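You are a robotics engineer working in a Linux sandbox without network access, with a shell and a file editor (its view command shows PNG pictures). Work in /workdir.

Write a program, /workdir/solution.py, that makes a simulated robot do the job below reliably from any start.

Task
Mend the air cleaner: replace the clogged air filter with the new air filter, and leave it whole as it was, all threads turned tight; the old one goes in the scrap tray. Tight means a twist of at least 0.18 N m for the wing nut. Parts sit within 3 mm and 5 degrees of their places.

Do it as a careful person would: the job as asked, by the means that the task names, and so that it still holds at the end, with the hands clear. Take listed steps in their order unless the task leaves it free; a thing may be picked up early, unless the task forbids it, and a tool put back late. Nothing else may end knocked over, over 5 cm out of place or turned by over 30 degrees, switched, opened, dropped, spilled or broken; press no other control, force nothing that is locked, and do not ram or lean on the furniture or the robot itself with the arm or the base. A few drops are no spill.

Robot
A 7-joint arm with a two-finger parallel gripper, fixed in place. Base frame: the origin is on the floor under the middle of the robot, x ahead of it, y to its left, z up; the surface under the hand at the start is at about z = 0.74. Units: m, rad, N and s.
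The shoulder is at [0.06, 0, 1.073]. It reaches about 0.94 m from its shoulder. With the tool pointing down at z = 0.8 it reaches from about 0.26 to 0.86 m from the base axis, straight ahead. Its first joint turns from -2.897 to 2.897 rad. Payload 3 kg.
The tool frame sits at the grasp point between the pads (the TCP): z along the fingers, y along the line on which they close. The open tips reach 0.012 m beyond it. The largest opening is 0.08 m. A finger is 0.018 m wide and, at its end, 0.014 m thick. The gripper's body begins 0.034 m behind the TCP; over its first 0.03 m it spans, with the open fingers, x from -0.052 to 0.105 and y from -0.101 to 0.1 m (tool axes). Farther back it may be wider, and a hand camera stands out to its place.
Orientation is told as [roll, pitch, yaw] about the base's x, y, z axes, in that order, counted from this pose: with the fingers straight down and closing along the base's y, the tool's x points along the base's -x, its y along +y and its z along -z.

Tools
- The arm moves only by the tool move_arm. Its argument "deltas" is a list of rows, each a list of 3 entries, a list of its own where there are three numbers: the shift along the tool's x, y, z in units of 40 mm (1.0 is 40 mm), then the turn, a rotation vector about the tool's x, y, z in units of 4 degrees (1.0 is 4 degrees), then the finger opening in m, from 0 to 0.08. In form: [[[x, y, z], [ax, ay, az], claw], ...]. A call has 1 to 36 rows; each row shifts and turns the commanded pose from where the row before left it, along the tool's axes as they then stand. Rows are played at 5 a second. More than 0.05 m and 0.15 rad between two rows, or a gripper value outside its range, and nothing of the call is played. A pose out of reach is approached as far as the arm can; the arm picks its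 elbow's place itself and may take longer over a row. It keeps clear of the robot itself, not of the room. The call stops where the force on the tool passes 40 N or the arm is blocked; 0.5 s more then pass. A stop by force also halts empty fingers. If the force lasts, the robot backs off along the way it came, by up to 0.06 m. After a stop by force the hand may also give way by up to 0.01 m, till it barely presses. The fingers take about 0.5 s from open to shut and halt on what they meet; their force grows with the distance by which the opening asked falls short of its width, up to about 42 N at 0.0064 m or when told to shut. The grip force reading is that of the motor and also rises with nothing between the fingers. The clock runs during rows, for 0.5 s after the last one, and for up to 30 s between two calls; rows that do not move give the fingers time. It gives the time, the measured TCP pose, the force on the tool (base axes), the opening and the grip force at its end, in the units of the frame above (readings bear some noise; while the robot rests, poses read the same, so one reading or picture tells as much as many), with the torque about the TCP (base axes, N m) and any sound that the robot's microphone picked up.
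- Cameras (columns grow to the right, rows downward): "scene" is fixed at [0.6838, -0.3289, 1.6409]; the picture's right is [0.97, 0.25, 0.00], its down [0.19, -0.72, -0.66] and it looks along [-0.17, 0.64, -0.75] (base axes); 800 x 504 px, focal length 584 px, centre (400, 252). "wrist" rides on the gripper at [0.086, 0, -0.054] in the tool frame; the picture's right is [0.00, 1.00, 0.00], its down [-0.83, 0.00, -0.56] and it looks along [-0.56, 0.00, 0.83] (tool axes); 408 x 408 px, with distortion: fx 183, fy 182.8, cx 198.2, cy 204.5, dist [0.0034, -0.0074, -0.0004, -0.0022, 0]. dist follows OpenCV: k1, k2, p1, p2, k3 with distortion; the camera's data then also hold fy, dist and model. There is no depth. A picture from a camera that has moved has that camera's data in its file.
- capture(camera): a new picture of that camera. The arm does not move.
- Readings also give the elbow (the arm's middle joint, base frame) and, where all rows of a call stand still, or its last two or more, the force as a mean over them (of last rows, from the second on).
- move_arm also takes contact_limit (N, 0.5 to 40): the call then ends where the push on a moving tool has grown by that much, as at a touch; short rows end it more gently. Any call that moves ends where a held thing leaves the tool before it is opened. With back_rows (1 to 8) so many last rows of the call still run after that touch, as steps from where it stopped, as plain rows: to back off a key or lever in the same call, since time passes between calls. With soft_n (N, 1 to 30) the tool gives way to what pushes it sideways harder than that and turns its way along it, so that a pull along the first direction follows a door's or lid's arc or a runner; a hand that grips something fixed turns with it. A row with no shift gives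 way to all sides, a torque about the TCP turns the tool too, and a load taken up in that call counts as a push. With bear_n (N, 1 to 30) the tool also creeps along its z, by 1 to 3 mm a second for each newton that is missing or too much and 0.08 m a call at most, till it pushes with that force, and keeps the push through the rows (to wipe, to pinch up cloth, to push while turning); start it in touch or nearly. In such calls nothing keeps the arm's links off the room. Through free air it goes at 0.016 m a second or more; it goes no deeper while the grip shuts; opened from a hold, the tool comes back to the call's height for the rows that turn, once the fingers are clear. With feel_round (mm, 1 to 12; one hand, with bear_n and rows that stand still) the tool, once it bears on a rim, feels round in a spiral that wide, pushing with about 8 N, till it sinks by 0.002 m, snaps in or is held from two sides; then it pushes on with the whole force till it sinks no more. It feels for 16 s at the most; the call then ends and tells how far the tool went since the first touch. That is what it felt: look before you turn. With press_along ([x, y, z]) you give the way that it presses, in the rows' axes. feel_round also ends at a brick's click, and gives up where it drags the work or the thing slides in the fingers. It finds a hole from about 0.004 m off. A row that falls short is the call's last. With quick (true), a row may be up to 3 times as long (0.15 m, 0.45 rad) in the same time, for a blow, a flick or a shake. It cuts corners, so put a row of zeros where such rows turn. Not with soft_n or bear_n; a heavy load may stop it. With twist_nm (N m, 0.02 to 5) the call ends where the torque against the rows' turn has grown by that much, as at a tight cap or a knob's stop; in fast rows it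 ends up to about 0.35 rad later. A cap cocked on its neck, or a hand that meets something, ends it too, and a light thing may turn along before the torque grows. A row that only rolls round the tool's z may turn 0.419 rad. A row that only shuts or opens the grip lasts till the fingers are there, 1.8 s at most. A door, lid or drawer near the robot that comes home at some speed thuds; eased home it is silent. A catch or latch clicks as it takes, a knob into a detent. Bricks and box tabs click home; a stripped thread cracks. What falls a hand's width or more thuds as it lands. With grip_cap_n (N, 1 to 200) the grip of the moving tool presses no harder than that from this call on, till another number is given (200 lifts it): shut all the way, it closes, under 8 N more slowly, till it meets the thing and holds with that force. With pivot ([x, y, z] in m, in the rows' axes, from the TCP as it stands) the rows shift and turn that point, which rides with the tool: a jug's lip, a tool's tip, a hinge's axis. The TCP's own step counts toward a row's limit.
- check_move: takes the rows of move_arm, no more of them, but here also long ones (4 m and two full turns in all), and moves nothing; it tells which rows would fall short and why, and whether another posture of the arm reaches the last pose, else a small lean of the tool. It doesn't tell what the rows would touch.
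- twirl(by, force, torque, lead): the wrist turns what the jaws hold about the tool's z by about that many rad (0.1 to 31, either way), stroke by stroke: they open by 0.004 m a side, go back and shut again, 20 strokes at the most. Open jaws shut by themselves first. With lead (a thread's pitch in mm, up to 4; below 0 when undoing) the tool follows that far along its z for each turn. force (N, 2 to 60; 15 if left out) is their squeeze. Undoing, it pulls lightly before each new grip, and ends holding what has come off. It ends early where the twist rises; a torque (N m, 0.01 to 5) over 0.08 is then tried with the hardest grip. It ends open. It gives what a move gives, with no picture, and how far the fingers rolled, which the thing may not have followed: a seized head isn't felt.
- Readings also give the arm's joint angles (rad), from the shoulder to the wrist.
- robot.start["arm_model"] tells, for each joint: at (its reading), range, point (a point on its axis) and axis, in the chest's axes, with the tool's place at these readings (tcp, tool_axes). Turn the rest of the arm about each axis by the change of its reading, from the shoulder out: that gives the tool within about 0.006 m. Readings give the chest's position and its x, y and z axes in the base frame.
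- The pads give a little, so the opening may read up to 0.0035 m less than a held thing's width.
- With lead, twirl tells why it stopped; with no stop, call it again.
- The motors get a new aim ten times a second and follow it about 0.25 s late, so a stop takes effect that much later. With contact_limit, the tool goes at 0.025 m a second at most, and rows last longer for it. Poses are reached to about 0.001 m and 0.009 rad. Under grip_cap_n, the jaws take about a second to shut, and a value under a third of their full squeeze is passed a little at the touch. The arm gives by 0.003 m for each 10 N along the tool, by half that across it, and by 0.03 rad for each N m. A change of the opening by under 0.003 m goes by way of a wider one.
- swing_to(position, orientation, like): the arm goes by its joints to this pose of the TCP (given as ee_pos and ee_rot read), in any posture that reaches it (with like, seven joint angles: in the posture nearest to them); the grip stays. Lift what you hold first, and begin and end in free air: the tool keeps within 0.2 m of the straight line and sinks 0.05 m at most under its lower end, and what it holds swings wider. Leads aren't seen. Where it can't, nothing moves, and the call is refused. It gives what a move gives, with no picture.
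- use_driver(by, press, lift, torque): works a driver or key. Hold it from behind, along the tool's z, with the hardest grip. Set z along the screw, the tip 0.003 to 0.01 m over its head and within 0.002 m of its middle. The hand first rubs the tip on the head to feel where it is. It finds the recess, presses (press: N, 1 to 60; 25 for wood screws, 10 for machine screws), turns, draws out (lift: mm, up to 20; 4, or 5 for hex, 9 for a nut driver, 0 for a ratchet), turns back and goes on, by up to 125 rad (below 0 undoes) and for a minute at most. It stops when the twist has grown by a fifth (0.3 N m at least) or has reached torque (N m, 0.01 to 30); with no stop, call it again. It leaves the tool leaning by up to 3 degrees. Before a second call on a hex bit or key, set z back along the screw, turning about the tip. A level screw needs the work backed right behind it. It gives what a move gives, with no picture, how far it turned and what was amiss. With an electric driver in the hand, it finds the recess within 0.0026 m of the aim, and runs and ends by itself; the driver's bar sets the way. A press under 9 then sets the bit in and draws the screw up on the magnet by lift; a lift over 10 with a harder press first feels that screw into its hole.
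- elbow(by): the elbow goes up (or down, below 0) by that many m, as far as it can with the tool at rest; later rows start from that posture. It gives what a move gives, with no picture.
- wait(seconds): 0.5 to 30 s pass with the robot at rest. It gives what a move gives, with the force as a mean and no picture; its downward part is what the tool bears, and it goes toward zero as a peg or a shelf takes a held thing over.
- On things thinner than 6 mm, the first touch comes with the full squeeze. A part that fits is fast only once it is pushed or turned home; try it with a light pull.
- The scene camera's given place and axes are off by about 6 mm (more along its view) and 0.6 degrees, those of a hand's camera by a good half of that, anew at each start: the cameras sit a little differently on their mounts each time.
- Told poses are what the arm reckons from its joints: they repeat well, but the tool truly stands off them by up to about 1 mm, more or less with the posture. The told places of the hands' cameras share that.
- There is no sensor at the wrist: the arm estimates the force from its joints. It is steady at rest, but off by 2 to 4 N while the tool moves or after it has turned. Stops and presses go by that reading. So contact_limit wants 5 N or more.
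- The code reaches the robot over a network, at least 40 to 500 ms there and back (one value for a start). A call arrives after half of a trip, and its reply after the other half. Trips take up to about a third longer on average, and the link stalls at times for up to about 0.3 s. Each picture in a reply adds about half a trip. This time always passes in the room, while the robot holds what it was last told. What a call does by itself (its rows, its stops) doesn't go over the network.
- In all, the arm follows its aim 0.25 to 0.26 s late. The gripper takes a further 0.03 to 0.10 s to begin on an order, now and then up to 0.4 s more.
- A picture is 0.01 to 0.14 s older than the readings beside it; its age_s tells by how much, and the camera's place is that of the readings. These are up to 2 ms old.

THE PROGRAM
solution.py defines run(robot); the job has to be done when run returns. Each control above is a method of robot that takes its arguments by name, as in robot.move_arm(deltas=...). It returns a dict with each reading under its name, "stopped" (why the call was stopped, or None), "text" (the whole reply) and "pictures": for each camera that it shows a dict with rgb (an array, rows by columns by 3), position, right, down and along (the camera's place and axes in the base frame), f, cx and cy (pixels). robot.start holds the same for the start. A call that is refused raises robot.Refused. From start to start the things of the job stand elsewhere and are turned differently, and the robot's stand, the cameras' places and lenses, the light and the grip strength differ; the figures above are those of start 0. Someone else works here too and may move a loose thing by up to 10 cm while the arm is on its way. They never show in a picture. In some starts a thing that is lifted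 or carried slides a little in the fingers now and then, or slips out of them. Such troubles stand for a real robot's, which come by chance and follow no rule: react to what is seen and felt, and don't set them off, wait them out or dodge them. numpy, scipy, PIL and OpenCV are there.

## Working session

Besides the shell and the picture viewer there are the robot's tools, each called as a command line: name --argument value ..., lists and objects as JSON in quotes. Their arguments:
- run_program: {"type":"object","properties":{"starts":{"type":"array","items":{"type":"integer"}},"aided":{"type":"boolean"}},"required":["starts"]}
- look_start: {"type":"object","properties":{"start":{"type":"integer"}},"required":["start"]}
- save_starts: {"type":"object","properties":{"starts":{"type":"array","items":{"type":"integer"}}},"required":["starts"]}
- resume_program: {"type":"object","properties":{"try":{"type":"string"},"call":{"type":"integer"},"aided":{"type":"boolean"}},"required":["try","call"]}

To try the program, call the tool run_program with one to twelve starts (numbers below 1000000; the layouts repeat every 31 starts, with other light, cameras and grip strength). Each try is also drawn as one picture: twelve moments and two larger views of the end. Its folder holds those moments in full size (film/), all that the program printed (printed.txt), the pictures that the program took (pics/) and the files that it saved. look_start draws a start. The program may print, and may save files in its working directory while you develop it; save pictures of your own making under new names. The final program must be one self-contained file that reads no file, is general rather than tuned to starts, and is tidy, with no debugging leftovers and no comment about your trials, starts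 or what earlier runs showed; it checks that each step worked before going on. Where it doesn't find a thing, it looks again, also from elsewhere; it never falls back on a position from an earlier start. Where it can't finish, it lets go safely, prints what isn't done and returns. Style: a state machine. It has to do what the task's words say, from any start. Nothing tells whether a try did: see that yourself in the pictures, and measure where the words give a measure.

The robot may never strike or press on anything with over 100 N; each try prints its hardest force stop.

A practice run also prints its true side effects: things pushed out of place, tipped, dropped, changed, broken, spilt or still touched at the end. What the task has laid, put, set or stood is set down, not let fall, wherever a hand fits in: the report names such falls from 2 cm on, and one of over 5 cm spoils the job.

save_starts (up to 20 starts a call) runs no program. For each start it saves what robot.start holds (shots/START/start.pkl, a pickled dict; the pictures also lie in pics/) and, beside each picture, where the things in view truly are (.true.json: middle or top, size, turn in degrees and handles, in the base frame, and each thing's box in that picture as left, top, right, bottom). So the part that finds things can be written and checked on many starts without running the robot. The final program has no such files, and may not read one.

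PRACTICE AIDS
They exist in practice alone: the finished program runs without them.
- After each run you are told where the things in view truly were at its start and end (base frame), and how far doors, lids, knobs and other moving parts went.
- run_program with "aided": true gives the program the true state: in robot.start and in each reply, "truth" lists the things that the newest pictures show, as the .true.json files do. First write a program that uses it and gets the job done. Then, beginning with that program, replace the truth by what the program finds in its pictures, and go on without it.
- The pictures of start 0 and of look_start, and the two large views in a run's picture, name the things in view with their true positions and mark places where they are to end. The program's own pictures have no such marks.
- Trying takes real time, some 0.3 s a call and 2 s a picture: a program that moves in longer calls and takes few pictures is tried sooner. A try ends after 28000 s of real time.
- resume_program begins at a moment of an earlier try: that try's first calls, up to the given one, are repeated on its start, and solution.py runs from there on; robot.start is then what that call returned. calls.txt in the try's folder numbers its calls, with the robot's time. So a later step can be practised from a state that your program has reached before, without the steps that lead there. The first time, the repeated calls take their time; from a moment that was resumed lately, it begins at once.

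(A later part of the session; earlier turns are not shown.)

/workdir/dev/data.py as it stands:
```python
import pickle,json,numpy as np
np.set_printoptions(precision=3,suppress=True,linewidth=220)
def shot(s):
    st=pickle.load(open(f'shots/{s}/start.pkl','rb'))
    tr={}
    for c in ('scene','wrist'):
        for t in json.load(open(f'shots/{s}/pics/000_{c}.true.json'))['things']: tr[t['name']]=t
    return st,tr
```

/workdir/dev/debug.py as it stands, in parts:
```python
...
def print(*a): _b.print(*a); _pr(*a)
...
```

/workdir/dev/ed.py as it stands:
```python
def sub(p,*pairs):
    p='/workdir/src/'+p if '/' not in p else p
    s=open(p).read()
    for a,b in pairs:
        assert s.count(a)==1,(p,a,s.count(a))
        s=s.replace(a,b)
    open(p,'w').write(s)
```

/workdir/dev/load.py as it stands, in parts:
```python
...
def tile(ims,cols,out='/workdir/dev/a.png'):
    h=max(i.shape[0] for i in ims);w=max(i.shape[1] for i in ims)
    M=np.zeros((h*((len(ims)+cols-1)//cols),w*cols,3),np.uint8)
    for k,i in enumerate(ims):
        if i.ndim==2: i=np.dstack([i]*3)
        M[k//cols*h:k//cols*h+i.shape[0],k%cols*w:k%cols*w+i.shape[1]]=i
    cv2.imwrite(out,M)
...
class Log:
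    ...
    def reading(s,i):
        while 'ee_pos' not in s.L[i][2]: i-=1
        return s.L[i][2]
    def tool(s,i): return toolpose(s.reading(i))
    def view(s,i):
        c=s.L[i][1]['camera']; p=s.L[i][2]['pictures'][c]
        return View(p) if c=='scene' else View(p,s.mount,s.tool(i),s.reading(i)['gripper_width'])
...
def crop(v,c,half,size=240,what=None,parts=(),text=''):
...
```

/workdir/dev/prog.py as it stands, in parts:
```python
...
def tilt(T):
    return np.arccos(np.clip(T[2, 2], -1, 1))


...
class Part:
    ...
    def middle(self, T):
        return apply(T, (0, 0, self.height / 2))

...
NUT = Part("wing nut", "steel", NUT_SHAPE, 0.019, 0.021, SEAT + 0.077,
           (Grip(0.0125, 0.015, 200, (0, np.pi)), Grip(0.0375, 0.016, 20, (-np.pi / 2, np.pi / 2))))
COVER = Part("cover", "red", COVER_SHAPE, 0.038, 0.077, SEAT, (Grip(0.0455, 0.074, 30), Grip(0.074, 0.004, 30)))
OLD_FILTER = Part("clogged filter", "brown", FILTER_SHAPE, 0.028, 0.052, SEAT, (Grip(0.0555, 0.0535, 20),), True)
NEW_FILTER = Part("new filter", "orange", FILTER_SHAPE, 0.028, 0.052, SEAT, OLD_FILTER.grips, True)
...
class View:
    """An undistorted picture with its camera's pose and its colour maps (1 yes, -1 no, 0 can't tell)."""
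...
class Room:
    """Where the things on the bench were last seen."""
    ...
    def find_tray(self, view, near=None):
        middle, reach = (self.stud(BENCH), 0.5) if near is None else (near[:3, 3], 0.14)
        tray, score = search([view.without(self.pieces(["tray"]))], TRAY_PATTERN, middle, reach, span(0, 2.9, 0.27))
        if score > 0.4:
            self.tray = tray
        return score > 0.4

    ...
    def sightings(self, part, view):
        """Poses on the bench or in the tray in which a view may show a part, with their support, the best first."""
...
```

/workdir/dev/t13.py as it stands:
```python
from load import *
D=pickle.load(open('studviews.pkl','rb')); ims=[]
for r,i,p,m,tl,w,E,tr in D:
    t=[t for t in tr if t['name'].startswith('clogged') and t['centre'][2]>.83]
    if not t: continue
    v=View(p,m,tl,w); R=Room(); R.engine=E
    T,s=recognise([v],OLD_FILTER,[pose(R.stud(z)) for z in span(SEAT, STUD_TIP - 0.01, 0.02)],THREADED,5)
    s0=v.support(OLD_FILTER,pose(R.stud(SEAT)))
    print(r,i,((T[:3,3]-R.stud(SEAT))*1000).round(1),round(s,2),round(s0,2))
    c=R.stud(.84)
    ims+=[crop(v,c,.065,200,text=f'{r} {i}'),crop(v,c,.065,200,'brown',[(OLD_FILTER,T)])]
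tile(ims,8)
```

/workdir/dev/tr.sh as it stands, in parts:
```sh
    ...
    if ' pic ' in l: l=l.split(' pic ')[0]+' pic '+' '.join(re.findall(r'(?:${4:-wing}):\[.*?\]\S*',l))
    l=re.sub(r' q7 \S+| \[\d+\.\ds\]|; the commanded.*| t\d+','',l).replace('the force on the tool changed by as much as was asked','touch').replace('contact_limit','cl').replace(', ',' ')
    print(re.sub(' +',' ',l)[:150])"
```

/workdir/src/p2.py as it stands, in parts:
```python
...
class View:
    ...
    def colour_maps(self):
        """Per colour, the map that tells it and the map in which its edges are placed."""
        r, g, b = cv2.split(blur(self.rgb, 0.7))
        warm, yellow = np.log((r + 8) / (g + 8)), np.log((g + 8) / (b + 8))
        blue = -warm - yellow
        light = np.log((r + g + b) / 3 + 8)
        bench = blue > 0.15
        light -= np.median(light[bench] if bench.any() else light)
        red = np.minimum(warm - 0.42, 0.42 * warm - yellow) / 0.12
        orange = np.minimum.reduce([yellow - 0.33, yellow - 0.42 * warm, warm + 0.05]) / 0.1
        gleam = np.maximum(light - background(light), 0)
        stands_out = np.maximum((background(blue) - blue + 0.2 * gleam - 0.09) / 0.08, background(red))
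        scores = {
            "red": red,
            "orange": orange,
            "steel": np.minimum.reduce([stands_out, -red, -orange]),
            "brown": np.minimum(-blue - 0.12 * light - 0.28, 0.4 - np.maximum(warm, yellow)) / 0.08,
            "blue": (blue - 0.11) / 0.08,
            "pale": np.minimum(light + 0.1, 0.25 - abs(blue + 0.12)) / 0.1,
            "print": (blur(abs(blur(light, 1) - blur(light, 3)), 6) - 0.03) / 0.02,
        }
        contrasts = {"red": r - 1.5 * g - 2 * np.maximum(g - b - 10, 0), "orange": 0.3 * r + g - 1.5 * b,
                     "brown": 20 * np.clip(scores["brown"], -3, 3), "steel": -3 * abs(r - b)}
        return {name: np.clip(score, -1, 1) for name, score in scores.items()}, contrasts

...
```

View /workdir/dev/a.png

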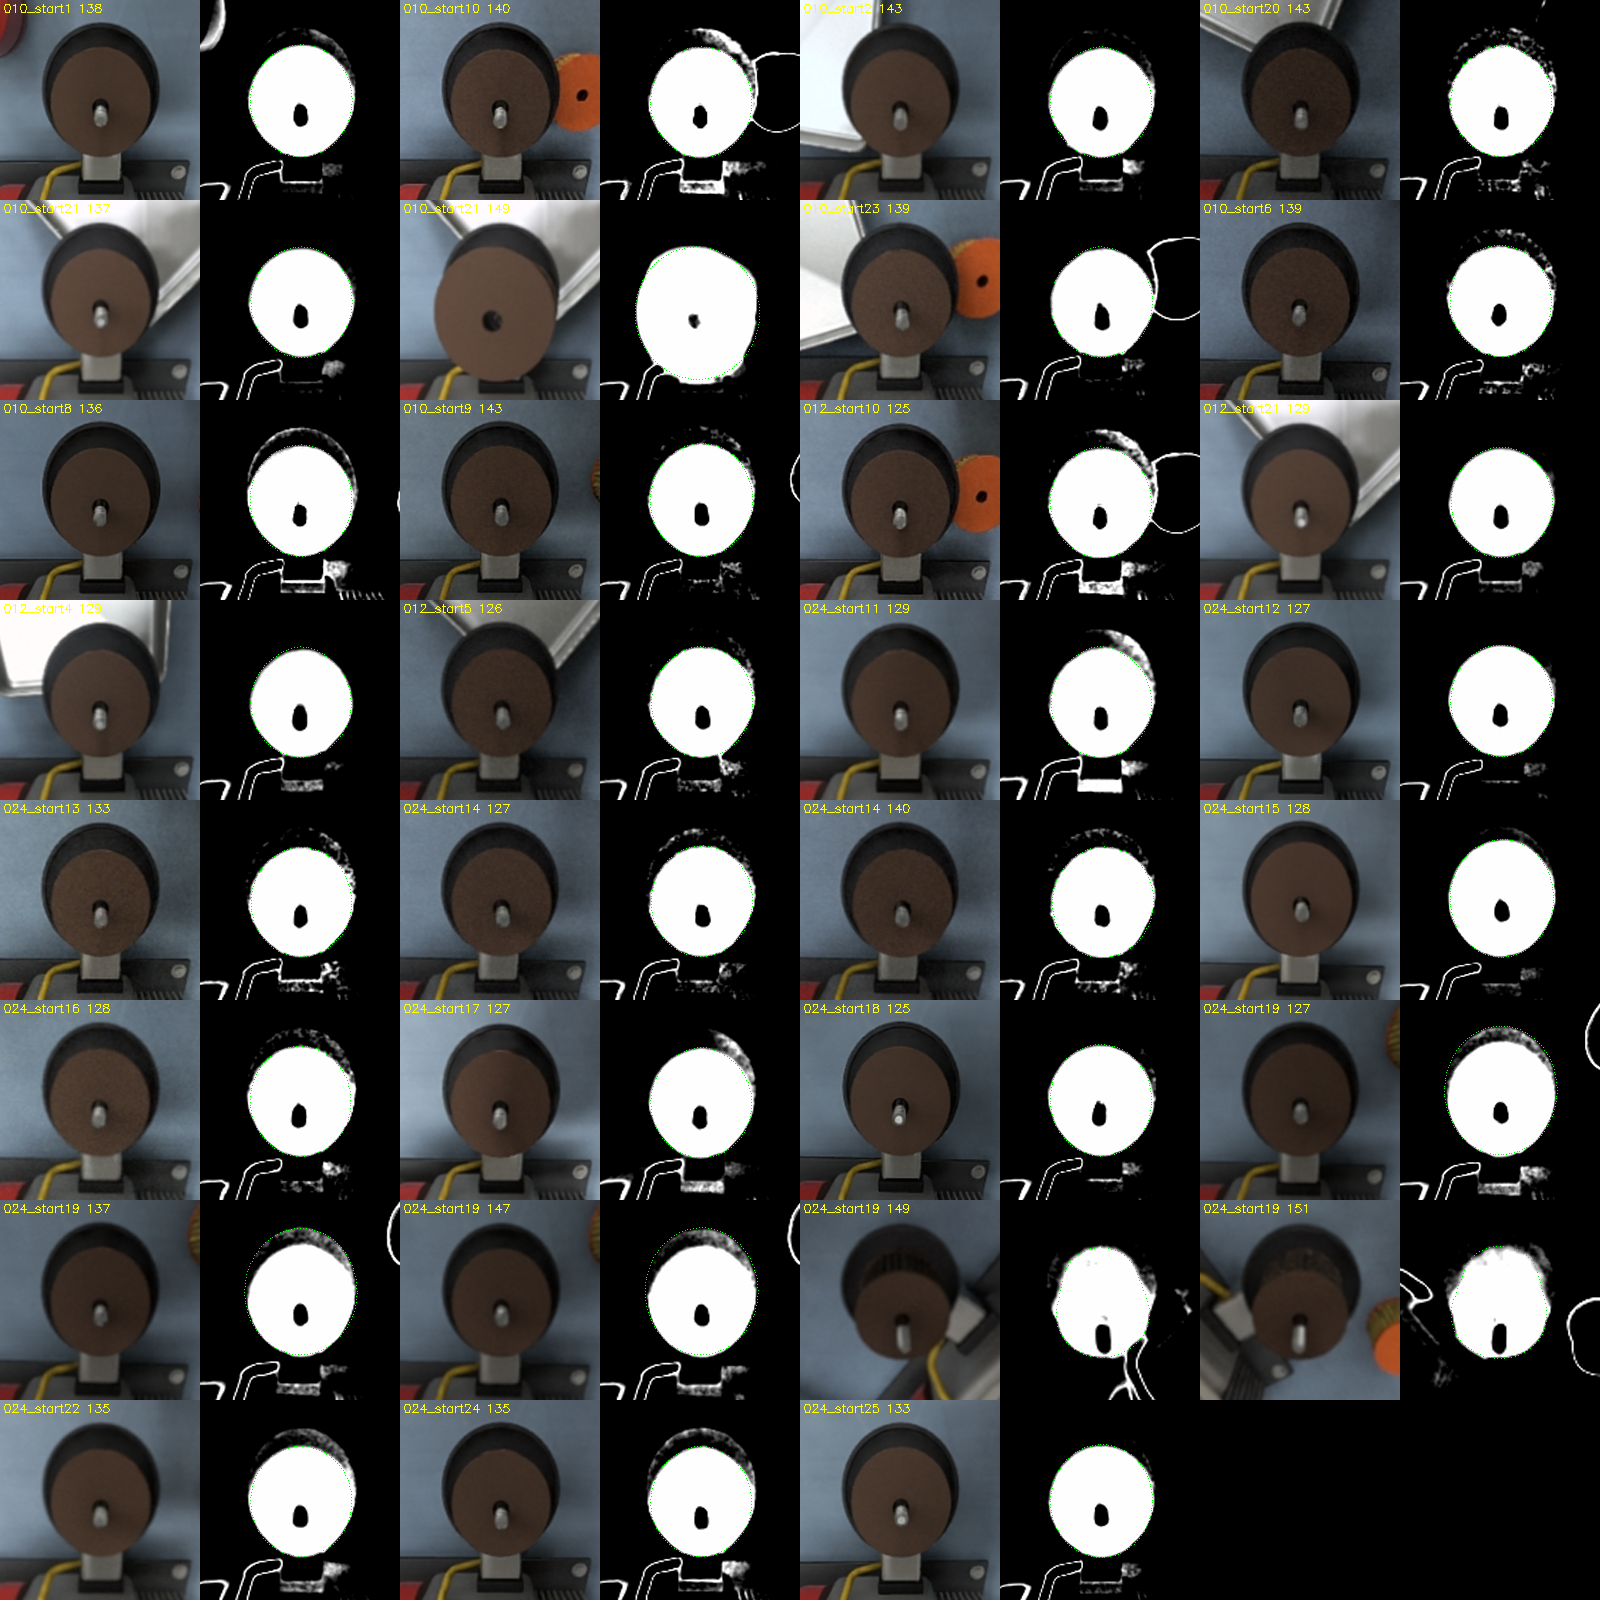

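```bash
cd /workdir; for s in 11 22 12 25; do n=$(grep -n 'holds a twist' runs/024_start$s/trace.txt | cut -d: -f1); k=14; [ $s = 22 ] && k=36; echo == $s; sed -n "$((n-k)),${n}p" runs/024_start$s/trace.txt | grep -v 'pic\|recog\|find_\|examine' | sed 's/ q7 [-0-9.]*//; s/; the commanded.*//' | cut -c1-170; done
```

```text
== 11
   #255 t403 r1 {'grip_cap_n': 200} [0.6114, 0.2773, 0.9063] [0.003, 0.0, 2.377] F [0.0, 0.6, 0.9] Mz -0.12 w 0.0124
   #256 t404 r8 {'twist_nm': 0.4} [0.6118, 0.2766, 0.9064] [0.0, -0.004, 1.718] F [1.2, -1.0, -0.6] Mz 0.38 w 0.0124 stopped in row 3: the torque grew by the amount asked
   #257 t406 r7 {'twist_nm': 0.4} [0.6121, 0.2765, 0.9064] [0.0, -0.005, 0.674] F [-1.5, -2.8, -1.6] Mz 0.11 w 0.0137 stopped in row 5: the torque grew by the amount aske
   #258 t406 r1  [0.6122, 0.2764, 0.9064] [-0.002, 0.005, 0.628] F [0.4, -5.0, -2.1] Mz 0.11 w 0.0138
   #259 t407 r1  [0.612, 0.2763, 0.9064] [-0.001, -0.004, 0.574] F [3.4, -3.8, -1.4] Mz 0.03 w 0.0139
   #260 t408 r1  [0.6119, 0.2763, 0.9065] [-0.002, -0.002, 0.529] F [2.2, -5.5, -2.1] Mz 0.07 w 0.0139
   #261 t408 r1  [0.6118, 0.2762, 0.9065] [-0.002, -0.002, 0.48] F [2.0, -6.5, -2.2] Mz 0.04 w 0.0141
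   #262 t409 r1  [0.6118, 0.2763, 0.9065] [0.002, -0.002, 0.44] F [4.3, -6.1, -5.0] Mz 0.51 w 0.0143
   #263 t410 r1  [0.6119, 0.2763, 0.9065] [0.0, 0.0, 0.403] F [4.7, -8.1, -3.7] Mz 0.92 w 0.0147
   #264 t411 r0 {'seconds': 0.5} [0.6119, 0.2763, 0.9065] [-0.002, 0.0, 0.394] F [4.5, -7.2, -4.0] Mz 0.7 w 0.0149
   #265 t412 r1  [0.6118, 0.2764, 0.9066] [0.0, 0.0, 0.396] F [-1.6, -4.4, -0.4] Mz -0.23 w 0.0496
   #266 t414 r0 {'seconds': 0.5} [0.6119, 0.2763, 0.9066] [0.0, 0.0, 0.396] F [-1.1, -4.3, -0.2] Mz -0.2 w 0.0496
   #267 t414 r1  [0.6119, 0.2763, 0.9066] [0.0, 0.0, 0.396] F [-0.7, -4.6, 0.1] Mz -0.18 w 0.0496
   #268 t415 r2  [0.6103, 0.2779, 0.9477] [0.0, 0.0, 0.37] F [-2.0, -3.6, -1.6] Mz -0.21 w 0.0496
The wing nut holds a twist of 0.90 N m.
== 22
   #260 t483 r1  [0.2366, 0.6289, 0.9074] [0.002, 0.0, -3.119] F [0.0, 2.1, -2.6] Mz 0.06 w 0.0504
   #261 t484 r1 {'grip_cap_n': 200} [0.2368, 0.6281, 0.9076] [0.003, 0.0, -3.119] F [0.8, -2.4, -1.2] Mz 0.08 w 0.0124
   #262 t487 r8 {'twist_nm': 0.4} [0.2369, 0.6277, 0.9068] [0.004, 0.0, 0.018] F [-1.2, -5.2, 3.7] Mz 0.06 w 0.0124
   #263 t488 r1  [0.2369, 0.6277, 0.9068] [0.004, 0.0, 0.016] F [-1.0, 1.1, 1.9] Mz -0.03 w 0.0504
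   #264 t491 r8  [0.2363, 0.6295, 0.9063] [-0.002, 0.002, -3.117] F [1.2, -0.7, 1.0] Mz 0.08 w 0.0504
   #265 t492 r1 {'grip_cap_n': 200} [0.2364, 0.6278, 0.906] [0.002, 0.002, -3.122] F [0.1, -4.6, 1.1] Mz 0.03 w 0.0124
   #266 t494 r8 {'twist_nm': 0.4} [0.2365, 0.6286, 0.906] [0.002, -0.004, 1.758] F [-2.5, -0.4, 1.8] Mz -0.16 w 0.014 stopped in row 5: the torque grew by the amount aske
   #267 t496 r1  [0.2365, 0.6284, 0.906] [0.0, 0.002, 1.708] F [-2.0, -1.4, -1.1] Mz 0.04 w 0.0142
   #268 t497 r1  [0.2365, 0.6282, 0.906] [-0.002, 0.001, 1.674] F [-1.6, -2.7, -1.7] Mz 0.38 w 0.0144
   #269 t498 r0 {'seconds': 0.5} [0.2365, 0.6282, 0.906] [-0.002, 0.002, 1.67] F [-0.6, -2.0, -2.4] Mz 0.29 w 0.0144
   #270 t500 r1  [0.2368, 0.6284, 0.9071] [-0.002, 0.002, 1.66] F [-0.5, -0.4, 1.5] Mz 0.1 w 0.0504
   #271 t502 r0 {'seconds': 0.5} [0.2368, 0.6284, 0.9072] [-0.002, 0.002, 1.66] F [-0.7, -1.4, 1.8] Mz 0.1 w 0.0504
   #272 t503 r1  [0.2368, 0.6284, 0.9071] [-0.002, 0.002, 1.66] F [-0.5, -1.1, 1.8] Mz 0.09 w 0.0504
   #273 t504 r2  [0.2361, 0.6279, 0.9476] [-0.002, 0.002, 1.66] F [-1.8, -0.4, 1.7] Mz -0.07 w 0.0504
While trying to tighten the wing nut: the wing nut has only taken 0.19 N m.
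   #274 t505 r0 {'seconds': 0.5} [0.2361, 0.6281, 0.9474] [-0.002, 0.002, 1.66] F [-2.3, 0.2, 1.6] Mz -0.05 w 0.0504
   #275 t507 r1  [0.2362, 0.6281, 0.9474] [-0.002, 0.002, 1.66] F [-1.6, 0.1, 2.0] Mz -0.07 w 0.0664
   #276 t508 r2  [0.2368, 0.6278, 0.9806] [-0.002, 0.002, 1.66] F [-1.9, 0.4, 1.4] Mz -0.24 w 0.0664
   #277 t510 r4  [0.2357, 0.6885, 0.9531] [0.009, 0.0, 1.588] F [1.4, -0.6, 1.7] Mz -0.08 w 0.0664
   #279 t513 r7  [0.2367, 0.6286, 0.9369] [0.0, 0.002, 2.182] F [0.7, -0.7, 1.2] Mz 0.01 w 0.0504
   #280 t515 r8 {'contact_limit': 5.5} [0.237, 0.6289, 0.9076] [0.0, 0.002, 2.18] F [-0.3, -1.9, 1.7] Mz -0.06 w 0.0504
   #281 t517 r1 {'grip_cap_n': 200} [0.2366, 0.6284, 0.9075] [0.0, 0.002, 2.182] F [-0.8, -4.9, 2.4] Mz -0.06 w 0.0124
   #282 t518 r6 {'twist_nm': 0.4} [0.2369, 0.6282, 0.9075] [0.0, -0.004, 1.588] F [-0.5, 0.9, -0.8] Mz 0.17 w 0.014 stopped in row 3: the torque grew by the amount asked
   #283 t519 r1  [0.2369, 0.6284, 0.9075] [0.0, 0.006, 1.539] F [0.2, 2.7, 0.8] Mz 0.17 w 0.014
   #284 t520 r1  [0.2369, 0.6283, 0.9074] [-0.002, 0.004, 1.496] F [1.6, 2.1, 1.1] Mz 0.2 w 0.0142
   #285 t521 r1  [0.2369, 0.6282, 0.9074] [0.002, -0.002, 1.45] F [2.2, -2.4, 2.0] Mz 0.3 w 0.0144
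   #286 t522 r1  [0.2369, 0.6281, 0.9074] [-0.002, -0.002, 1.415] F [2.6, -1.4, 1.2] Mz 0.81 w 0.0148
   #287 t524 r0 {'seconds': 0.5} [0.2368, 0.6281, 0.9073] [-0.003, 0.0, 1.407] F [2.1, -1.8, 0.9] Mz 0.56 w 0.0148
   #288 t526 r1  [0.2368, 0.6281, 0.9073] [-0.004, 0.0, 1.419] F [-0.9, 2.3, -2.0] Mz -0.12 w 0.0496
   #289 t527 r0 {'seconds': 0.5} [0.2369, 0.6281, 0.9073] [-0.004, 0.0, 1.419] F [0.1, 2.5, -1.3] Mz -0.12 w 0.0496
   #290 t528 r1  [0.2369, 0.6281, 0.9073] [-0.004, 0.0, 1.419] F [0.5, 1.9, -0.5] Mz -0.13 w 0.0496
   #291 t529 r2  [0.2366, 0.6288, 0.9456] [-0.004, 0.0, 1.382] F [-1.1, 3.4, -1.9] Mz 0.03 w 0.0496
The wing nut holds a twist of 0.68 N m.
== 12
   #246 t390 r1 {'grip_cap_n': 200} [0.1362, 0.6277, 0.9073] [0.002, -0.002, -3.128] F [1.6, -2.6, 1.5] Mz -0.06 w 0.0126
   #247 t393 r8 {'twist_nm': 0.4} [0.1367, 0.6277, 0.9066] [-0.002, -0.003, 0.01] F [3.8, -0.1, -0.1] Mz 0.24 w 0.0126
   #248 t394 r1  [0.1357, 0.629, 0.9077] [-0.002, -0.003, 0.01] F [2.8, 3.2, -0.6] Mz 0.21 w 0.0497
   #249 t396 r8  [0.1359, 0.6283, 0.9071] [-0.005, 0.0, -3.129] F [-0.8, 0.0, -0.2] Mz -0.07 w 0.0497
   #250 t397 r1 {'grip_cap_n': 200} [0.1368, 0.628, 0.9076] [-0.002, 0.0, -3.136] F [-0.7, -2.7, 0.8] Mz 0.07 w 0.0126
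   #251 t398 r8 {'twist_nm': 0.4} [0.1363, 0.6283, 0.9073] [0.0, -0.003, 1.899] F [1.7, 0.2, 0.3] Mz 0.06 w 0.0143 stopped in row 4: the torque grew by the amount asked
   #252 t399 r1  [0.1363, 0.6281, 0.9073] [0.0, -0.004, 1.857] F [1.1, -0.8, -0.6] Mz 0.07 w 0.0143
   #253 t400 r1  [0.1363, 0.628, 0.9074] [0.002, 0.002, 1.817] F [2.3, -2.0, 2.7] Mz 0.42 w 0.0147
   #254 t401 r1  [0.1363, 0.6279, 0.9073] [0.0, 0.0, 1.766] F [1.3, -4.9, 3.2] Mz 0.54 w 0.0147
   #255 t402 r0 {'seconds': 0.5} [0.1363, 0.6279, 0.9073] [-0.002, 0.002, 1.763] F [2.0, -4.7, 2.2] Mz 0.39 w 0.0147
   #256 t403 r1  [0.1364, 0.6285, 0.9066] [-0.002, 0.002, 1.747] F [1.1, 0.3, -1.2] Mz 0.07 w 0.0497
   #257 t404 r0 {'seconds': 0.5} [0.1364, 0.6285, 0.9066] [-0.002, 0.002, 1.747] F [1.1, 0.8, -1.1] Mz 0.05 w 0.0497
   #258 t405 r1  [0.1364, 0.6285, 0.9066] [-0.002, 0.002, 1.747] F [1.1, 0.8, -0.9] Mz 0.05 w 0.0497
   #259 t406 r2  [0.1365, 0.6286, 0.946] [-0.002, 0.002, 1.747] F [0.6, 0.2, -1.8] Mz -0.01 w 0.0497
The wing nut holds a twist of 0.34 N m.
== 25
   #258 t492 r1  [0.6109, 0.2062, 0.9062] [0.0, 0.0, -0.799] F [1.9, 4.1, 0.7] Mz 0.24 w 0.0504
   #259 t494 r8  [0.6126, 0.2029, 0.9079] [-0.005, 0.002, 2.354] F [1.1, 0.2, -0.1] Mz -0.06 w 0.0504
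   #260 t496 r1  [0.6123, 0.2041, 0.9071] [-0.004, 0.003, 2.342] F [0.9, -0.6, 0.1] Mz 0.08 w 0.0504
   #261 t497 r1 {'grip_cap_n': 200} [0.6127, 0.2043, 0.9074] [-0.005, 0.003, 2.342] F [2.5, 0.4, 0.5] Mz 0.07 w 0.0125
   #262 t499 r8 {'twist_nm': 0.4} [0.611, 0.2033, 0.907] [0.003, 0.0, 1.206] F [-0.7, 1.2, 0.6] Mz 0.02 w 0.014 stopped in row 4: the torque grew by the amount asked
   #263 t500 r1  [0.6111, 0.2035, 0.907] [0.005, 0.003, 1.169] F [-4.6, -2.5, 1.0] Mz 0.18 w 0.014
   #264 t501 r1  [0.6112, 0.2038, 0.907] [0.003, 0.003, 1.117] F [-5.3, -3.0, 1.2] Mz 0.36 w 0.0143
   #265 t502 r1  [0.6116, 0.2044, 0.9067] [0.0, 0.006, 1.07] F [-4.6, -2.7, 1.0] Mz 0.38 w 0.0146
   #266 t503 r1  [0.6116, 0.2045, 0.9067] [-0.002, 0.0, 1.024] F [-4.4, -2.7, 1.1] Mz 0.58 w 0.0143
   #267 t505 r0 {'seconds': 0.5} [0.6116, 0.2045, 0.9067] [0.0, -0.004, 1.021] F [-4.9, -2.3, 1.1] Mz 0.46 w 0.0143
   #268 t506 r1  [0.6115, 0.2046, 0.9067] [0.002, -0.004, 1.017] F [1.3, 2.2, -0.1] Mz 0.12 w 0.0502
   #269 t508 r0 {'seconds': 0.5} [0.6116, 0.2046, 0.9067] [0.002, -0.004, 1.017] F [1.2, 2.1, 0.1] Mz 0.12 w 0.0502
   #270 t509 r1  [0.6115, 0.2046, 0.9067] [0.002, -0.004, 1.017] F [1.0, 1.9, -0.3] Mz 0.12 w 0.0502
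   #271 t510 r2  [0.6119, 0.206, 0.9472] [-0.002, -0.005, 1.007] F [-0.5, 1.4, -1.1] Mz 0.07 w 0.0502
The wing nut holds a twist of 0.34 N m.
```

```bash
cd /workdir; python - <<'E'
import pickle,os,numpy as np
for r in sorted(os.listdir('runs')):
    if r[:3] not in('008','009','010','012','024'): continue
    try: L=pickle.load(open(f'runs/{r}/log.pkl','rb'))
    except Exception as e: print(r,'nolog'); continue
    out=[];last=None;g=None
    for i,(n,k,o) in enumerate(L):
        if 'ee_pos' not in o: continue
        if 'grip_cap_n' in k: g=o
        if 'left the tool' in o.get('text','') or (last and last['grip_force']>5 and o['grip_force']>5 and last['gripper_width']-o['gripper_width']>.007 and 'grip_cap_n' not in k and last['gripper_width']>.0112):
            out.append(f"#{i} w{last['gripper_width']}>{o['gripper_width']} d{((np.array(o['ee_pos'])-g['ee_pos'])*1000).round()} dt{o['t']-g['t']:.1f} z0 {g['ee_pos'][2]}")
        last=o
    print(r,len(L),*out,sep=' | ')
E
```

```text
Traceback (most recent call last):
  File "<stdin>", line 7, in <module>
ValueError: too many values to unpack (expected 3)
```

```bash
cd /workdir; cat > dev/slips.py <<'E'
import pickle,os,sys,numpy as np
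for r in sorted(os.listdir('/workdir/runs')):
    if r[:3] not in sys.argv[1:]: continue
    L=pickle.load(open(f'/workdir/runs/{r}/log.pkl','rb'))
    out=[];last=None;g=None
    for i,e in enumerate(L):
        if len(e)!=3: break
        n,k,o=e
        if 'ee_pos' not in o: continue
        if 'grip_cap_n' in k: g=o
        if 'left the tool' in o.get('text','') or (last and last['grip_force']>5 and o['grip_force']>5 and last['gripper_width']-o['gripper_width']>.007 and 'grip_cap_n' not in k and last['gripper_width']>.0112):
            out.append(f"#{i} w{last['gripper_width']}>{o['gripper_width']} d{((np.array(o['ee_pos'])-g['ee_pos'])*1000).round()} dt{o['t']-g['t']:.1f} z0 {g['ee_pos'][2]}")
        last=o
    if out: print(r,len(L),*out,sep=' | ')
E
python dev/slips.py 008 009 010 012 024; python dev/ev.py 010_start{1,10,2,20,21,23,4,5,6,7,8,9} | sed -E 's/#[0-9]+ [a-z]+ HELD \[[^]]*\] t[01];//g' | cut -c1-420
```

```text
== 010_start1
   #107 nut HELD [-0.  0.  5.] t0.0; #114 nut [0.277 0.437 0.75 ] t0.0; #124 cover HELD [ 0. -0. 36.] t0.0; #132 cover [0.337 0.517 0.778] t0.0; #144 old HELD [-0. -1. 28.] t0.0; #150 old [0.498 0.606 0.77 ] t0.0; #161 new HELD [-0. -0. 27.] t0.0; #169 new [0.238 0.578 0.841] t0.0; #179 cover HELD [-1. -1. 35.] t0.0; #187 cover [0.237 0.578 0.854] t0.0; #213 nut [0.237 0.578 0.907] t0.0; #280 nut [0.237 0.578 0.902] 
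== 010_start10
   #109 nut HELD [ 0. -1.  5.] t0.0; #116 nut [ 0.437 -0.278  0.75 ] t0.0; #126 cover HELD [-1. -0. 35.] t0.0; #134 cover [ 0.437 -0.118  0.778] t0.0; #146 old HELD [-0. -0. 28.] t0.0; #152 old [ 0.604 -0.499  0.77 ] t0.0; #165 new HELD [ 0. -1. 28.] t1.0; #173 new [ 0.578 -0.238  0.841] t0.0; #183 cover HELD [ 0. -1. 35.] t0.0; #191 cover HELD [ 1.  0. 35.] t5.0; #201 cover [ 0.518 -0.338  0.778] t0.0; #208 cover HE
== 010_start2
   #112 nut HELD [-0.  0.  6.] t2.0; #119 nut [0.399 0.305 0.75 ] t0.0; #129 cover HELD [-1. -1. 35.] t0.0; #137 cover [0.386 0.178 0.778] t0.0; #149 old HELD [-1. -0. 26.] t0.0; #155 old [0.585 0.198 0.77 ] t0.0; #166 new HELD [-2. -0. 27.] t0.0; #172 new [0.54  0.277 0.841] t0.0; #181 cover HELD [-0. -1. 36.] t0.0; #188 cover [0.541 0.276 0.854] t0.0; #215 nut [0.541 0.277 0.907] t0.0; #269 nut [0.541 0.277 0.902] 
== 010_start20
   #111 nut HELD [ 1. -1. 12.] t1.0; #119 nut [0.078 0.518 0.75 ] t0.0; #129 cover HELD [-0. -0. 36.] t0.0; #137 cover [0.477 0.598 0.778] t0.0; #149 old HELD [ 0. -0. 28.] t0.0; #155 old [0.272 0.587 0.77 ] t0.0; 
  #165 !! [0.1086, 0.648, 0.8155] w0.0 stopped in row 1: the held thing left the too
   #173 new [0.14  0.589 0.766] t0.0; #184 new HELD [-1. -0. 27.] t0.0; #191 new [0.238 0.677 0.841] t0.0; 
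  #200 !! [0.4428, 0.6108, 0.9897] w0.0 stopped in row 8: the held thing left the too
   #204 cover [0.472 0.604 0.778] t0.0; #215 cover HELD [-0. -0. 36.] t0.0; #221 cover [0.238 0.677 0.854] t0.0; #247 nut [0.237 0.678 0.907] t0.0; #302 nut [0.237 0.678 0.902] t0.0;
== 010_start21
   #106 nut HELD [ 2. -0.  6.] t0.0; #113 nut [0.71  0.049 0.75 ] t0.0; #123 cover HELD [-0. -0. 35.] t0.0; #131 cover [0.499 0.375 0.778] t0.0; 
  #141 !! [0.6119, 0.2047, 0.9696] w0.0035 stopped in row 7: the held thing left the too
   #145 old [0.611 0.208 0.879] t13.0; #158 old HELD [-1.  0. 27.] t0.0; #164 old [0.533 0.17  0.77 ] t0.0; #175 new HELD [-0. -0. 28.] t0.0; #183 new [0.611 0.205 0.841] t0.0; #192 cover HELD [ 0.  0. 37.] t0.0; #200 cover [0.612 0.205 0.854] t0.0; #204 nut [0.76  0.017 0.75 ] t0.0;
== 010_start23
   #108 nut HELD [1. 1. 5.] t0.0; #115 nut [ 0.253 -0.364  0.75 ] t0.0; #125 cover HELD [-0. -0. 35.] t0.0; #133 cover [ 0.381 -0.321  0.778] t0.0; #145 old HELD [-0.  1. 27.] t0.0; #151 old [ 0.226 -0.558  0.77 ] t0.0; #157 new [ 0.354 -0.401  0.766] t0.0; #168 new HELD [ 2.  1. 28.] t6.0; #174 new [ 0.313 -0.506  0.841] t0.0; 
  #182 !! [0.3793, -0.3208, 0.8332] w0.0044 stopped in row 2: the held thing left the too
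   #196 cover HELD [-0.  1. 35.] t0.0; #202 cover [ 0.313 -0.506  0.854] t0.0; #229 nut [ 0.312 -0.506  0.907] t0.0; #287 nut [ 0.312 -0.506  0.902] t0.0;
== 010_start4
   
  #109 !! [0.5211, 0.397, 0.9169] w0.0 heard: thud stopped in row 16: the held thing
   #113 nut [0.544 0.346 0.75 ] t0.0;
== 010_start5
   
  #20 !! [0.2869, 0.7341, 1.0991] w0.08 out of reach, approached as far as the arm ca
   
  #23 !! [0.287, 0.7333, 1.1003] w0.08 out of reach, approached as far as the arm ca
   
  #26 !! [0.2867, 0.7336, 1.1003] w0.08 out of reach, approached as far as the arm ca
   
  #29 !! [0.2863, 0.7338, 1.0995] w0.08 out of reach, approached as far as the arm ca
   
  #32 !! [0.2863, 0.7338, 1.0996] w0.08 out of reach, approached as far as the arm ca
   
  #35 !! [0.2857, 0.7346, 1.0989] w0.08 out of reach, approached as far as the arm ca
   #128 nut HELD [1. 0. 6.] t1.0; #135 nut [0.467 0.616 0.75 ] t0.0; 
  #138 !! [0.2866, 0.7342, 1.1] w0.0283 out of reach, approached as far as the arm ca
   
  #143 !! [0.287, 0.7338, 1.1003] w0.0445 out of reach, approached as far as the arm ca
   
  #148 !! [0.2862, 0.7341, 1.0993] w0.0605 out of reach, approached as far as the arm ca
   
  #153 !! [0.2867, 0.7345, 1.0995] w0.0764 out of reach, approached as far as the arm ca
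   
  #158 !! [0.2869, 0.7335, 1.0998] w0.08 out of reach, approached as far as the arm ca
   
  #163 !! [0.2867, 0.7342, 1.0997] w0.08 out of reach, approached as far as the arm ca
   
  #168 !! [0.2859, 0.7343, 1.0993] w0.08 out of reach, approached as far as the arm ca
   
  #173 !! [0.2863, 0.7326, 1.0998] w0.08 out of reach, approached as far as the arm ca
  
== 010_start6
   #108 nut HELD [-0. -0.  5.] t0.0; #115 nut [0.471 0.219 0.75 ] t0.0; #125 cover HELD [ 0. -1. 35.] t0.0; #133 cover [0.399 0.346 0.778] t0.0; #145 old HELD [-0.  1. 27.] t0.0; #151 old [0.743 0.182 0.77 ] t0.0; #162 new HELD [ 0.  0. 27.] t0.0; #168 new [0.541 0.348 0.841] t0.0; #177 cover HELD [ 1.  0. 35.] t0.0; #183 cover [0.542 0.348 0.854] t0.0; #211 nut [0.541 0.347 0.907] t0.0; #261 nut [0.541 0.347 0.902] 
== 010_start7
   #110 nut HELD [2. 0. 5.] t0.0; 
  #111 !! [0.4354, 0.1852, 0.785] w0.0 heard: thud
   #115 nut [0.43  0.181 0.75 ] t0.0;
== 010_start8
   #105 nut HELD [-0. -0.  5.] t0.0; #112 nut [0.225 0.438 0.75 ] t0.0; #122 cover HELD [-0.  0. 35.] t0.0; #130 cover [0.086 0.459 0.778] t0.0; #142 old HELD [-1.  0. 26.] t0.0; #148 old [0.445 0.607 0.77 ] t0.0; #154 new [0.102 0.533 0.766] t0.0; #165 new HELD [-0. -0. 27.] t0.0; #172 new [0.186 0.578 0.841] t0.0; #182 cover HELD [ 0.  0. 35.] t0.0; #188 cover [0.187 0.579 0.854] t0.0; #217 nut [0.187 0.578 0.907] 
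== 010_start9
   #112 nut HELD [-1.  0.  5.] t0.0; #119 nut [0.226 0.389 0.75 ] t0.0; #129 cover HELD [ 1. -1. 36.] t1.0; #137 cover [0.107 0.389 0.778] t0.0; #149 old HELD [ 1. -0. 27.] t0.0; #155 old [0.447 0.556 0.77 ] t0.0; #167 new HELD [ 0. -1. 28.] t0.0; #173 new [0.187 0.529 0.841] t0.0; #177 cover [0.064 0.349 0.779] t0.0; #181 cover [0.049 0.335 0.778] t0.0; #188 cover HELD [-0.  0. 36.] t0.0; #194 cover [0.186 0.528 0.8Traceback (most recent call last):
  File "/workdir/dev/slips.py", line 12, in <module>
    out.append(f"#{i} w{last['gripper_width']}>{o['gripper_width']} d{((np.array(o['ee_pos'])-g['ee_pos'])*1000).round()} dt{o['t']-g['t']:.1f} z0 {g['ee_pos'][2]}")
                                                                                              ~^^^^^^^^^^
TypeError: 'NoneType' object is not subscriptable
```

```bash
cd /workdir/dev; export OMP_NUM_THREADS=1; python - <<'E'
from ed import sub
sub('p2.py',
 ('''"brown": np.minimum(-blue - 0.12 * light - 0.28, 0.4''','''"brown": np.minimum(-blue - 0.12 * light.clip(-0.6) - 0.28, 0.4'''),
 ('''20 * np.clip(scores["brown"], -3, 3)''','''20 * scores["brown"].clip(-1.5, 3)'''))
E
python t13.py; cat t9.py | head -40
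```

```text
010_start1 138 [-0.3 -0.3 -0.1] 1.0 1.0
010_start10 140 [-0.2  0.4  0.2] 0.97 0.98
010_start2 143 [-0.5 -0.1  0.5] 0.99 0.99
010_start20 143 [-0.3 -0.8 -0.1] 1.0 0.99
010_start21 137 [-0.5  0.1  0.2] 1.0 1.0
010_start21 149 [ 0.4 -1.2 35.4] 0.89 0.21
010_start23 139 [ 0.1  0.2 -0.9] 0.97 0.97
010_start6 139 [-0.4 -0.   0.3] 1.0 1.0
010_start8 136 [-0.6 -0.9  0.6] 1.0 1.0
010_start9 143 [-0.1 -0.3 -0.4] 1.0 1.0
012_start10 125 [-0.   0.2  0. ] 0.97 0.97
012_start21 129 [-0.4  0.1  0.2] 1.0 1.0
012_start4 129 [-0.1  0.4 -1.6] 0.99 0.99
012_start5 126 [-0.2 -0.4  0.4] 1.0 1.0
024_start11 129 [-0.6 -0.   0.4] 0.99 0.99
024_start12 127 [-0.5 -0.2 -0.7] 1.0 1.0
024_start13 133 [-0.2 -0.4 -0.2] 1.0 1.0
024_start14 127 [-0.1 -0.4 -0.7] 1.0 1.0
024_start14 140 [-0.7  0.2 -0.3] 1.0 1.0
024_start15 128 [-0.4  0.   0.8] 1.0 1.0
024_start16 128 [-0.3 -0.6 -0.3] 1.0 1.0
024_start17 127 [-0.5  0.4 -0.4] 1.0 1.0
024_start18 125 [-0.5 -0.4 -0.5] 1.0 1.0
024_start19 127 [-0.  -0.6  1.6] 1.0 1.0
024_start19 137 [ 0.1 -0.9  1.5] 1.0 1.0
024_start19 147 [-0.5 -0.6  1.6] 1.0 1.0
024_start19 149 [ 1.9  1.9 -7.1] 0.96 0.93
024_start19 151 [-1.1  1.3 -4.1] 0.93 0.92
024_start22 135 [-0.5 -1.1  0.9] 1.0 1.0
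024_start24 135 [-0.2 -0.8  0.7] 1.0 0.99
024_start25 133 [-0.1  0.3 -0.3] 1.0 1.0
from load import *
np.set_printoptions(precision=1,suppress=True)
P={'wing':NUT,'air cleaner cover':COVER,'clogged':OLD_FILTER,'new':NEW_FILTER}
for name in sorted(glob.glob('/workdir/runs/'+sys.argv[1])):
    L=Log(name.split('/')[-1]); R=Room(); R.engine=L.engine; out=[]; R.find_tray(L.view(L.wrist[7])) or R.find_tray(L.view(L.wrist[6]))
    for i in L.wrist[7:]:
        r=L.reading(i); t=L.truth(i,'wing')
        if r['grip_force']>5 or not t or t['centre'][2]>.76: continue
        d=norm(np.array(r['ee_pos'])-t['centre'])
        if .09<d and r['ee_pos'][2]<1.09 or (d>.09 and sum('far' in o for o in out)>0): continue
        v=L.view(i); t0=time.time(); S=R.sightings(NUT,v)
        out.append(('far ' if d>.09 else 'last ' if d<.05 else 'near ')+' '.join(f"{s:.2f}{(NUT.middle(T)-t['centre'])[:2]*1000}y{wrap(yawof(T)-t['yaw'],180):.0f}{'L' if tilt(T)>1 else ''}" for T,s in S[:3])+f' n{len(S)} {time.time()-t0:.1f}s')
    print(L.name[9:],*out[:5],sep=' | ')
```

```bash
cd /workdir/dev; export OMP_NUM_THREADS=1; cat > cache.py <<'E'
"""cache all wrist pictures of whole tries with truth"""
from load import *
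import os
D=pickle.load(open('views.pkl','rb')) if os.path.exists('views.pkl') else {}
for r in sorted(d for d in os.listdir('../runs') if d[:3] in sys.argv[1:] and d not in D):
    L=Log(r); R=Room(); R.engine=L.engine; R.find_tray(L.view(L.wrist[7])) or R.find_tray(L.view(L.wrist[6]))
    D[r]=dict(mount=L.mount,engine=L.engine,tray=R.tray,pics=[(i,L.L[i][2]['pictures']['wrist'],L.tool(i),L.reading(i)['gripper_width'],L.reading(i)['grip_force'],L.L[i][2]['truth']) for i in L.wrist])
pickle.dump(D,open('views.pkl','wb'))
E
python cache.py 010 012 024; ls -la views.pkl; cat > t14.py <<'E'
from load import *
np.set_printoptions(precision=1,suppress=True)
D=pickle.load(open('views.pkl','rb')); ims=[]
name,part={'old':('clogged',OLD_FILTER),'new':('new',NEW_FILTER),'cover':('air cleaner cover',COVER),'nut':('wing',NUT)}[sys.argv[1]]
for r,d in D.items():
    R=Room(); R.engine,R.tray=d['engine'],d['tray']; out=[]; seen=set()
    for i,p,tl,w,gf,tr in d['pics']:
        t=[t for t in tr if t['name'].startswith(name) and t['centre'][2]<.79]
        if not t or gf>5: continue
        t=t[0]; dz=tl[2,3]-t['centre'][2]; dd=norm(tl[:2,3]-t['centre'][:2])
        kind='far' if tl[2,3]>1.09 else 'near' if .04<dd<.075 and dz<.2 else None
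        if not kind or kind in seen: continue
        seen.add(kind); v=View(p,d['mount'],tl,w); S=R.sightings(part,v)
        out.append(kind+' '+' '.join(f"{s:.2f}{(part.middle(T)-t['centre'])[:2]*1000}{'L' if tilt(T)>1 else ''}" for T,s in S[:2]))
        if not S or S[0][1]<(.88 if kind=='near' else .55):
            c=np.array(t['centre']); ims+=[crop(v,c,2.3*part.radius,200,text=f'{r} {i}'),crop(v,c,2.3*part.radius,200,part.colour,[(part,S[0][0] if S else None)])]
    print(r,*out,sep=' | ')
if ims: tile(ims,8)
print(len(ims))
E
python t14.py old
```

```text
-rw-r--r-- 1 agent agent 580243045 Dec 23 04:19 views.pkl
010_start1 | far 0.42[2.2 1.5]
010_start10 | far 0.46[ 19.9 -25.6]L | near 0.94[0.1 0.6]
010_start2 | far 0.53[5.1 3. ]L 0.33[-194.3  531.6]L | near 1.00[-0.4  0.3]
010_start20 | far 0.62[-0.1 -0. ] | near 0.95[0.3 0.1]
010_start21 | far 0.55[ 0.6 -0.9] | near 0.97[0.1 0.2]
010_start23 | far 0.50[-0.9 -7.5]L | near 1.00[-0.3  0.1]
010_start4
010_start5
010_start6 | far 0.49[22.8 -1.5]L | near 1.00[-0.1  0.4]
010_start7
010_start8 | far 0.79[0.6 1.8] | near 1.00[-0.9 -0.5]
010_start9 | far 0.49[26.6 21.1] 0.40[-721.7  195. ]L | near 1.00[-1.5  0.9]
012_start10 | far 0.42[5.5 0.7] | near 1.00[0.6 0.5]
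012_start21 | far 0.45[ 0.7 -0.5] | near 1.00[ 0.3 -0.6]
012_start4 | far 0.40[2.7 4.5]L | near 1.00[-0.3  1.3] 0.36[-55.8 536. ]L
012_start5 | far 0.72[0.8 0.6] 0.37[-398.9  319.1]L | near 0.89[-0.7  1.6] 0.36[-456.8  378.5]L
024_start11 | far 0.44[4.3 4.7]L 0.34[-389.5  615.7]L | near 1.00[-0.6  0.5]
024_start12 | far 0.42[23.5 19.9]L | near 1.00[-1.8  0.5]
024_start13 | far 0.40[2.9 7.5]L | near 1.00[-0.5  1. ]
024_start14 | far 0.45[-639.3  292.8]L 0.33[4.4 4.5]L | near 1.00[0.5 0.4]
024_start15 | far 0.48[30. -5.] | near 1.00[-1.4  1.4]
024_start16 | far 0.46[5.7 0.9]L 0.38[-722.6  240.4]L | near 1.00[-0.8  0.3]
024_start17 | far 0.48[35.3 -2.7]
024_start18 | far 0.50[27.1 18.3] 0.33[-746.5  278.5]L | near 1.00[-0.  -0.2]
024_start19 | far 0.35[4.1 4.7]L | near 1.00[-0.1 -0.5]
024_start22 | far 0.47[2.3 7.8]L
024_start24 | far 0.59[-583.7  299.6]L 0.52[0.2 1.9]L
024_start25 | far 0.40[33.5 -6.4]L | near 1.00[-0.3 -0.5]
42
```

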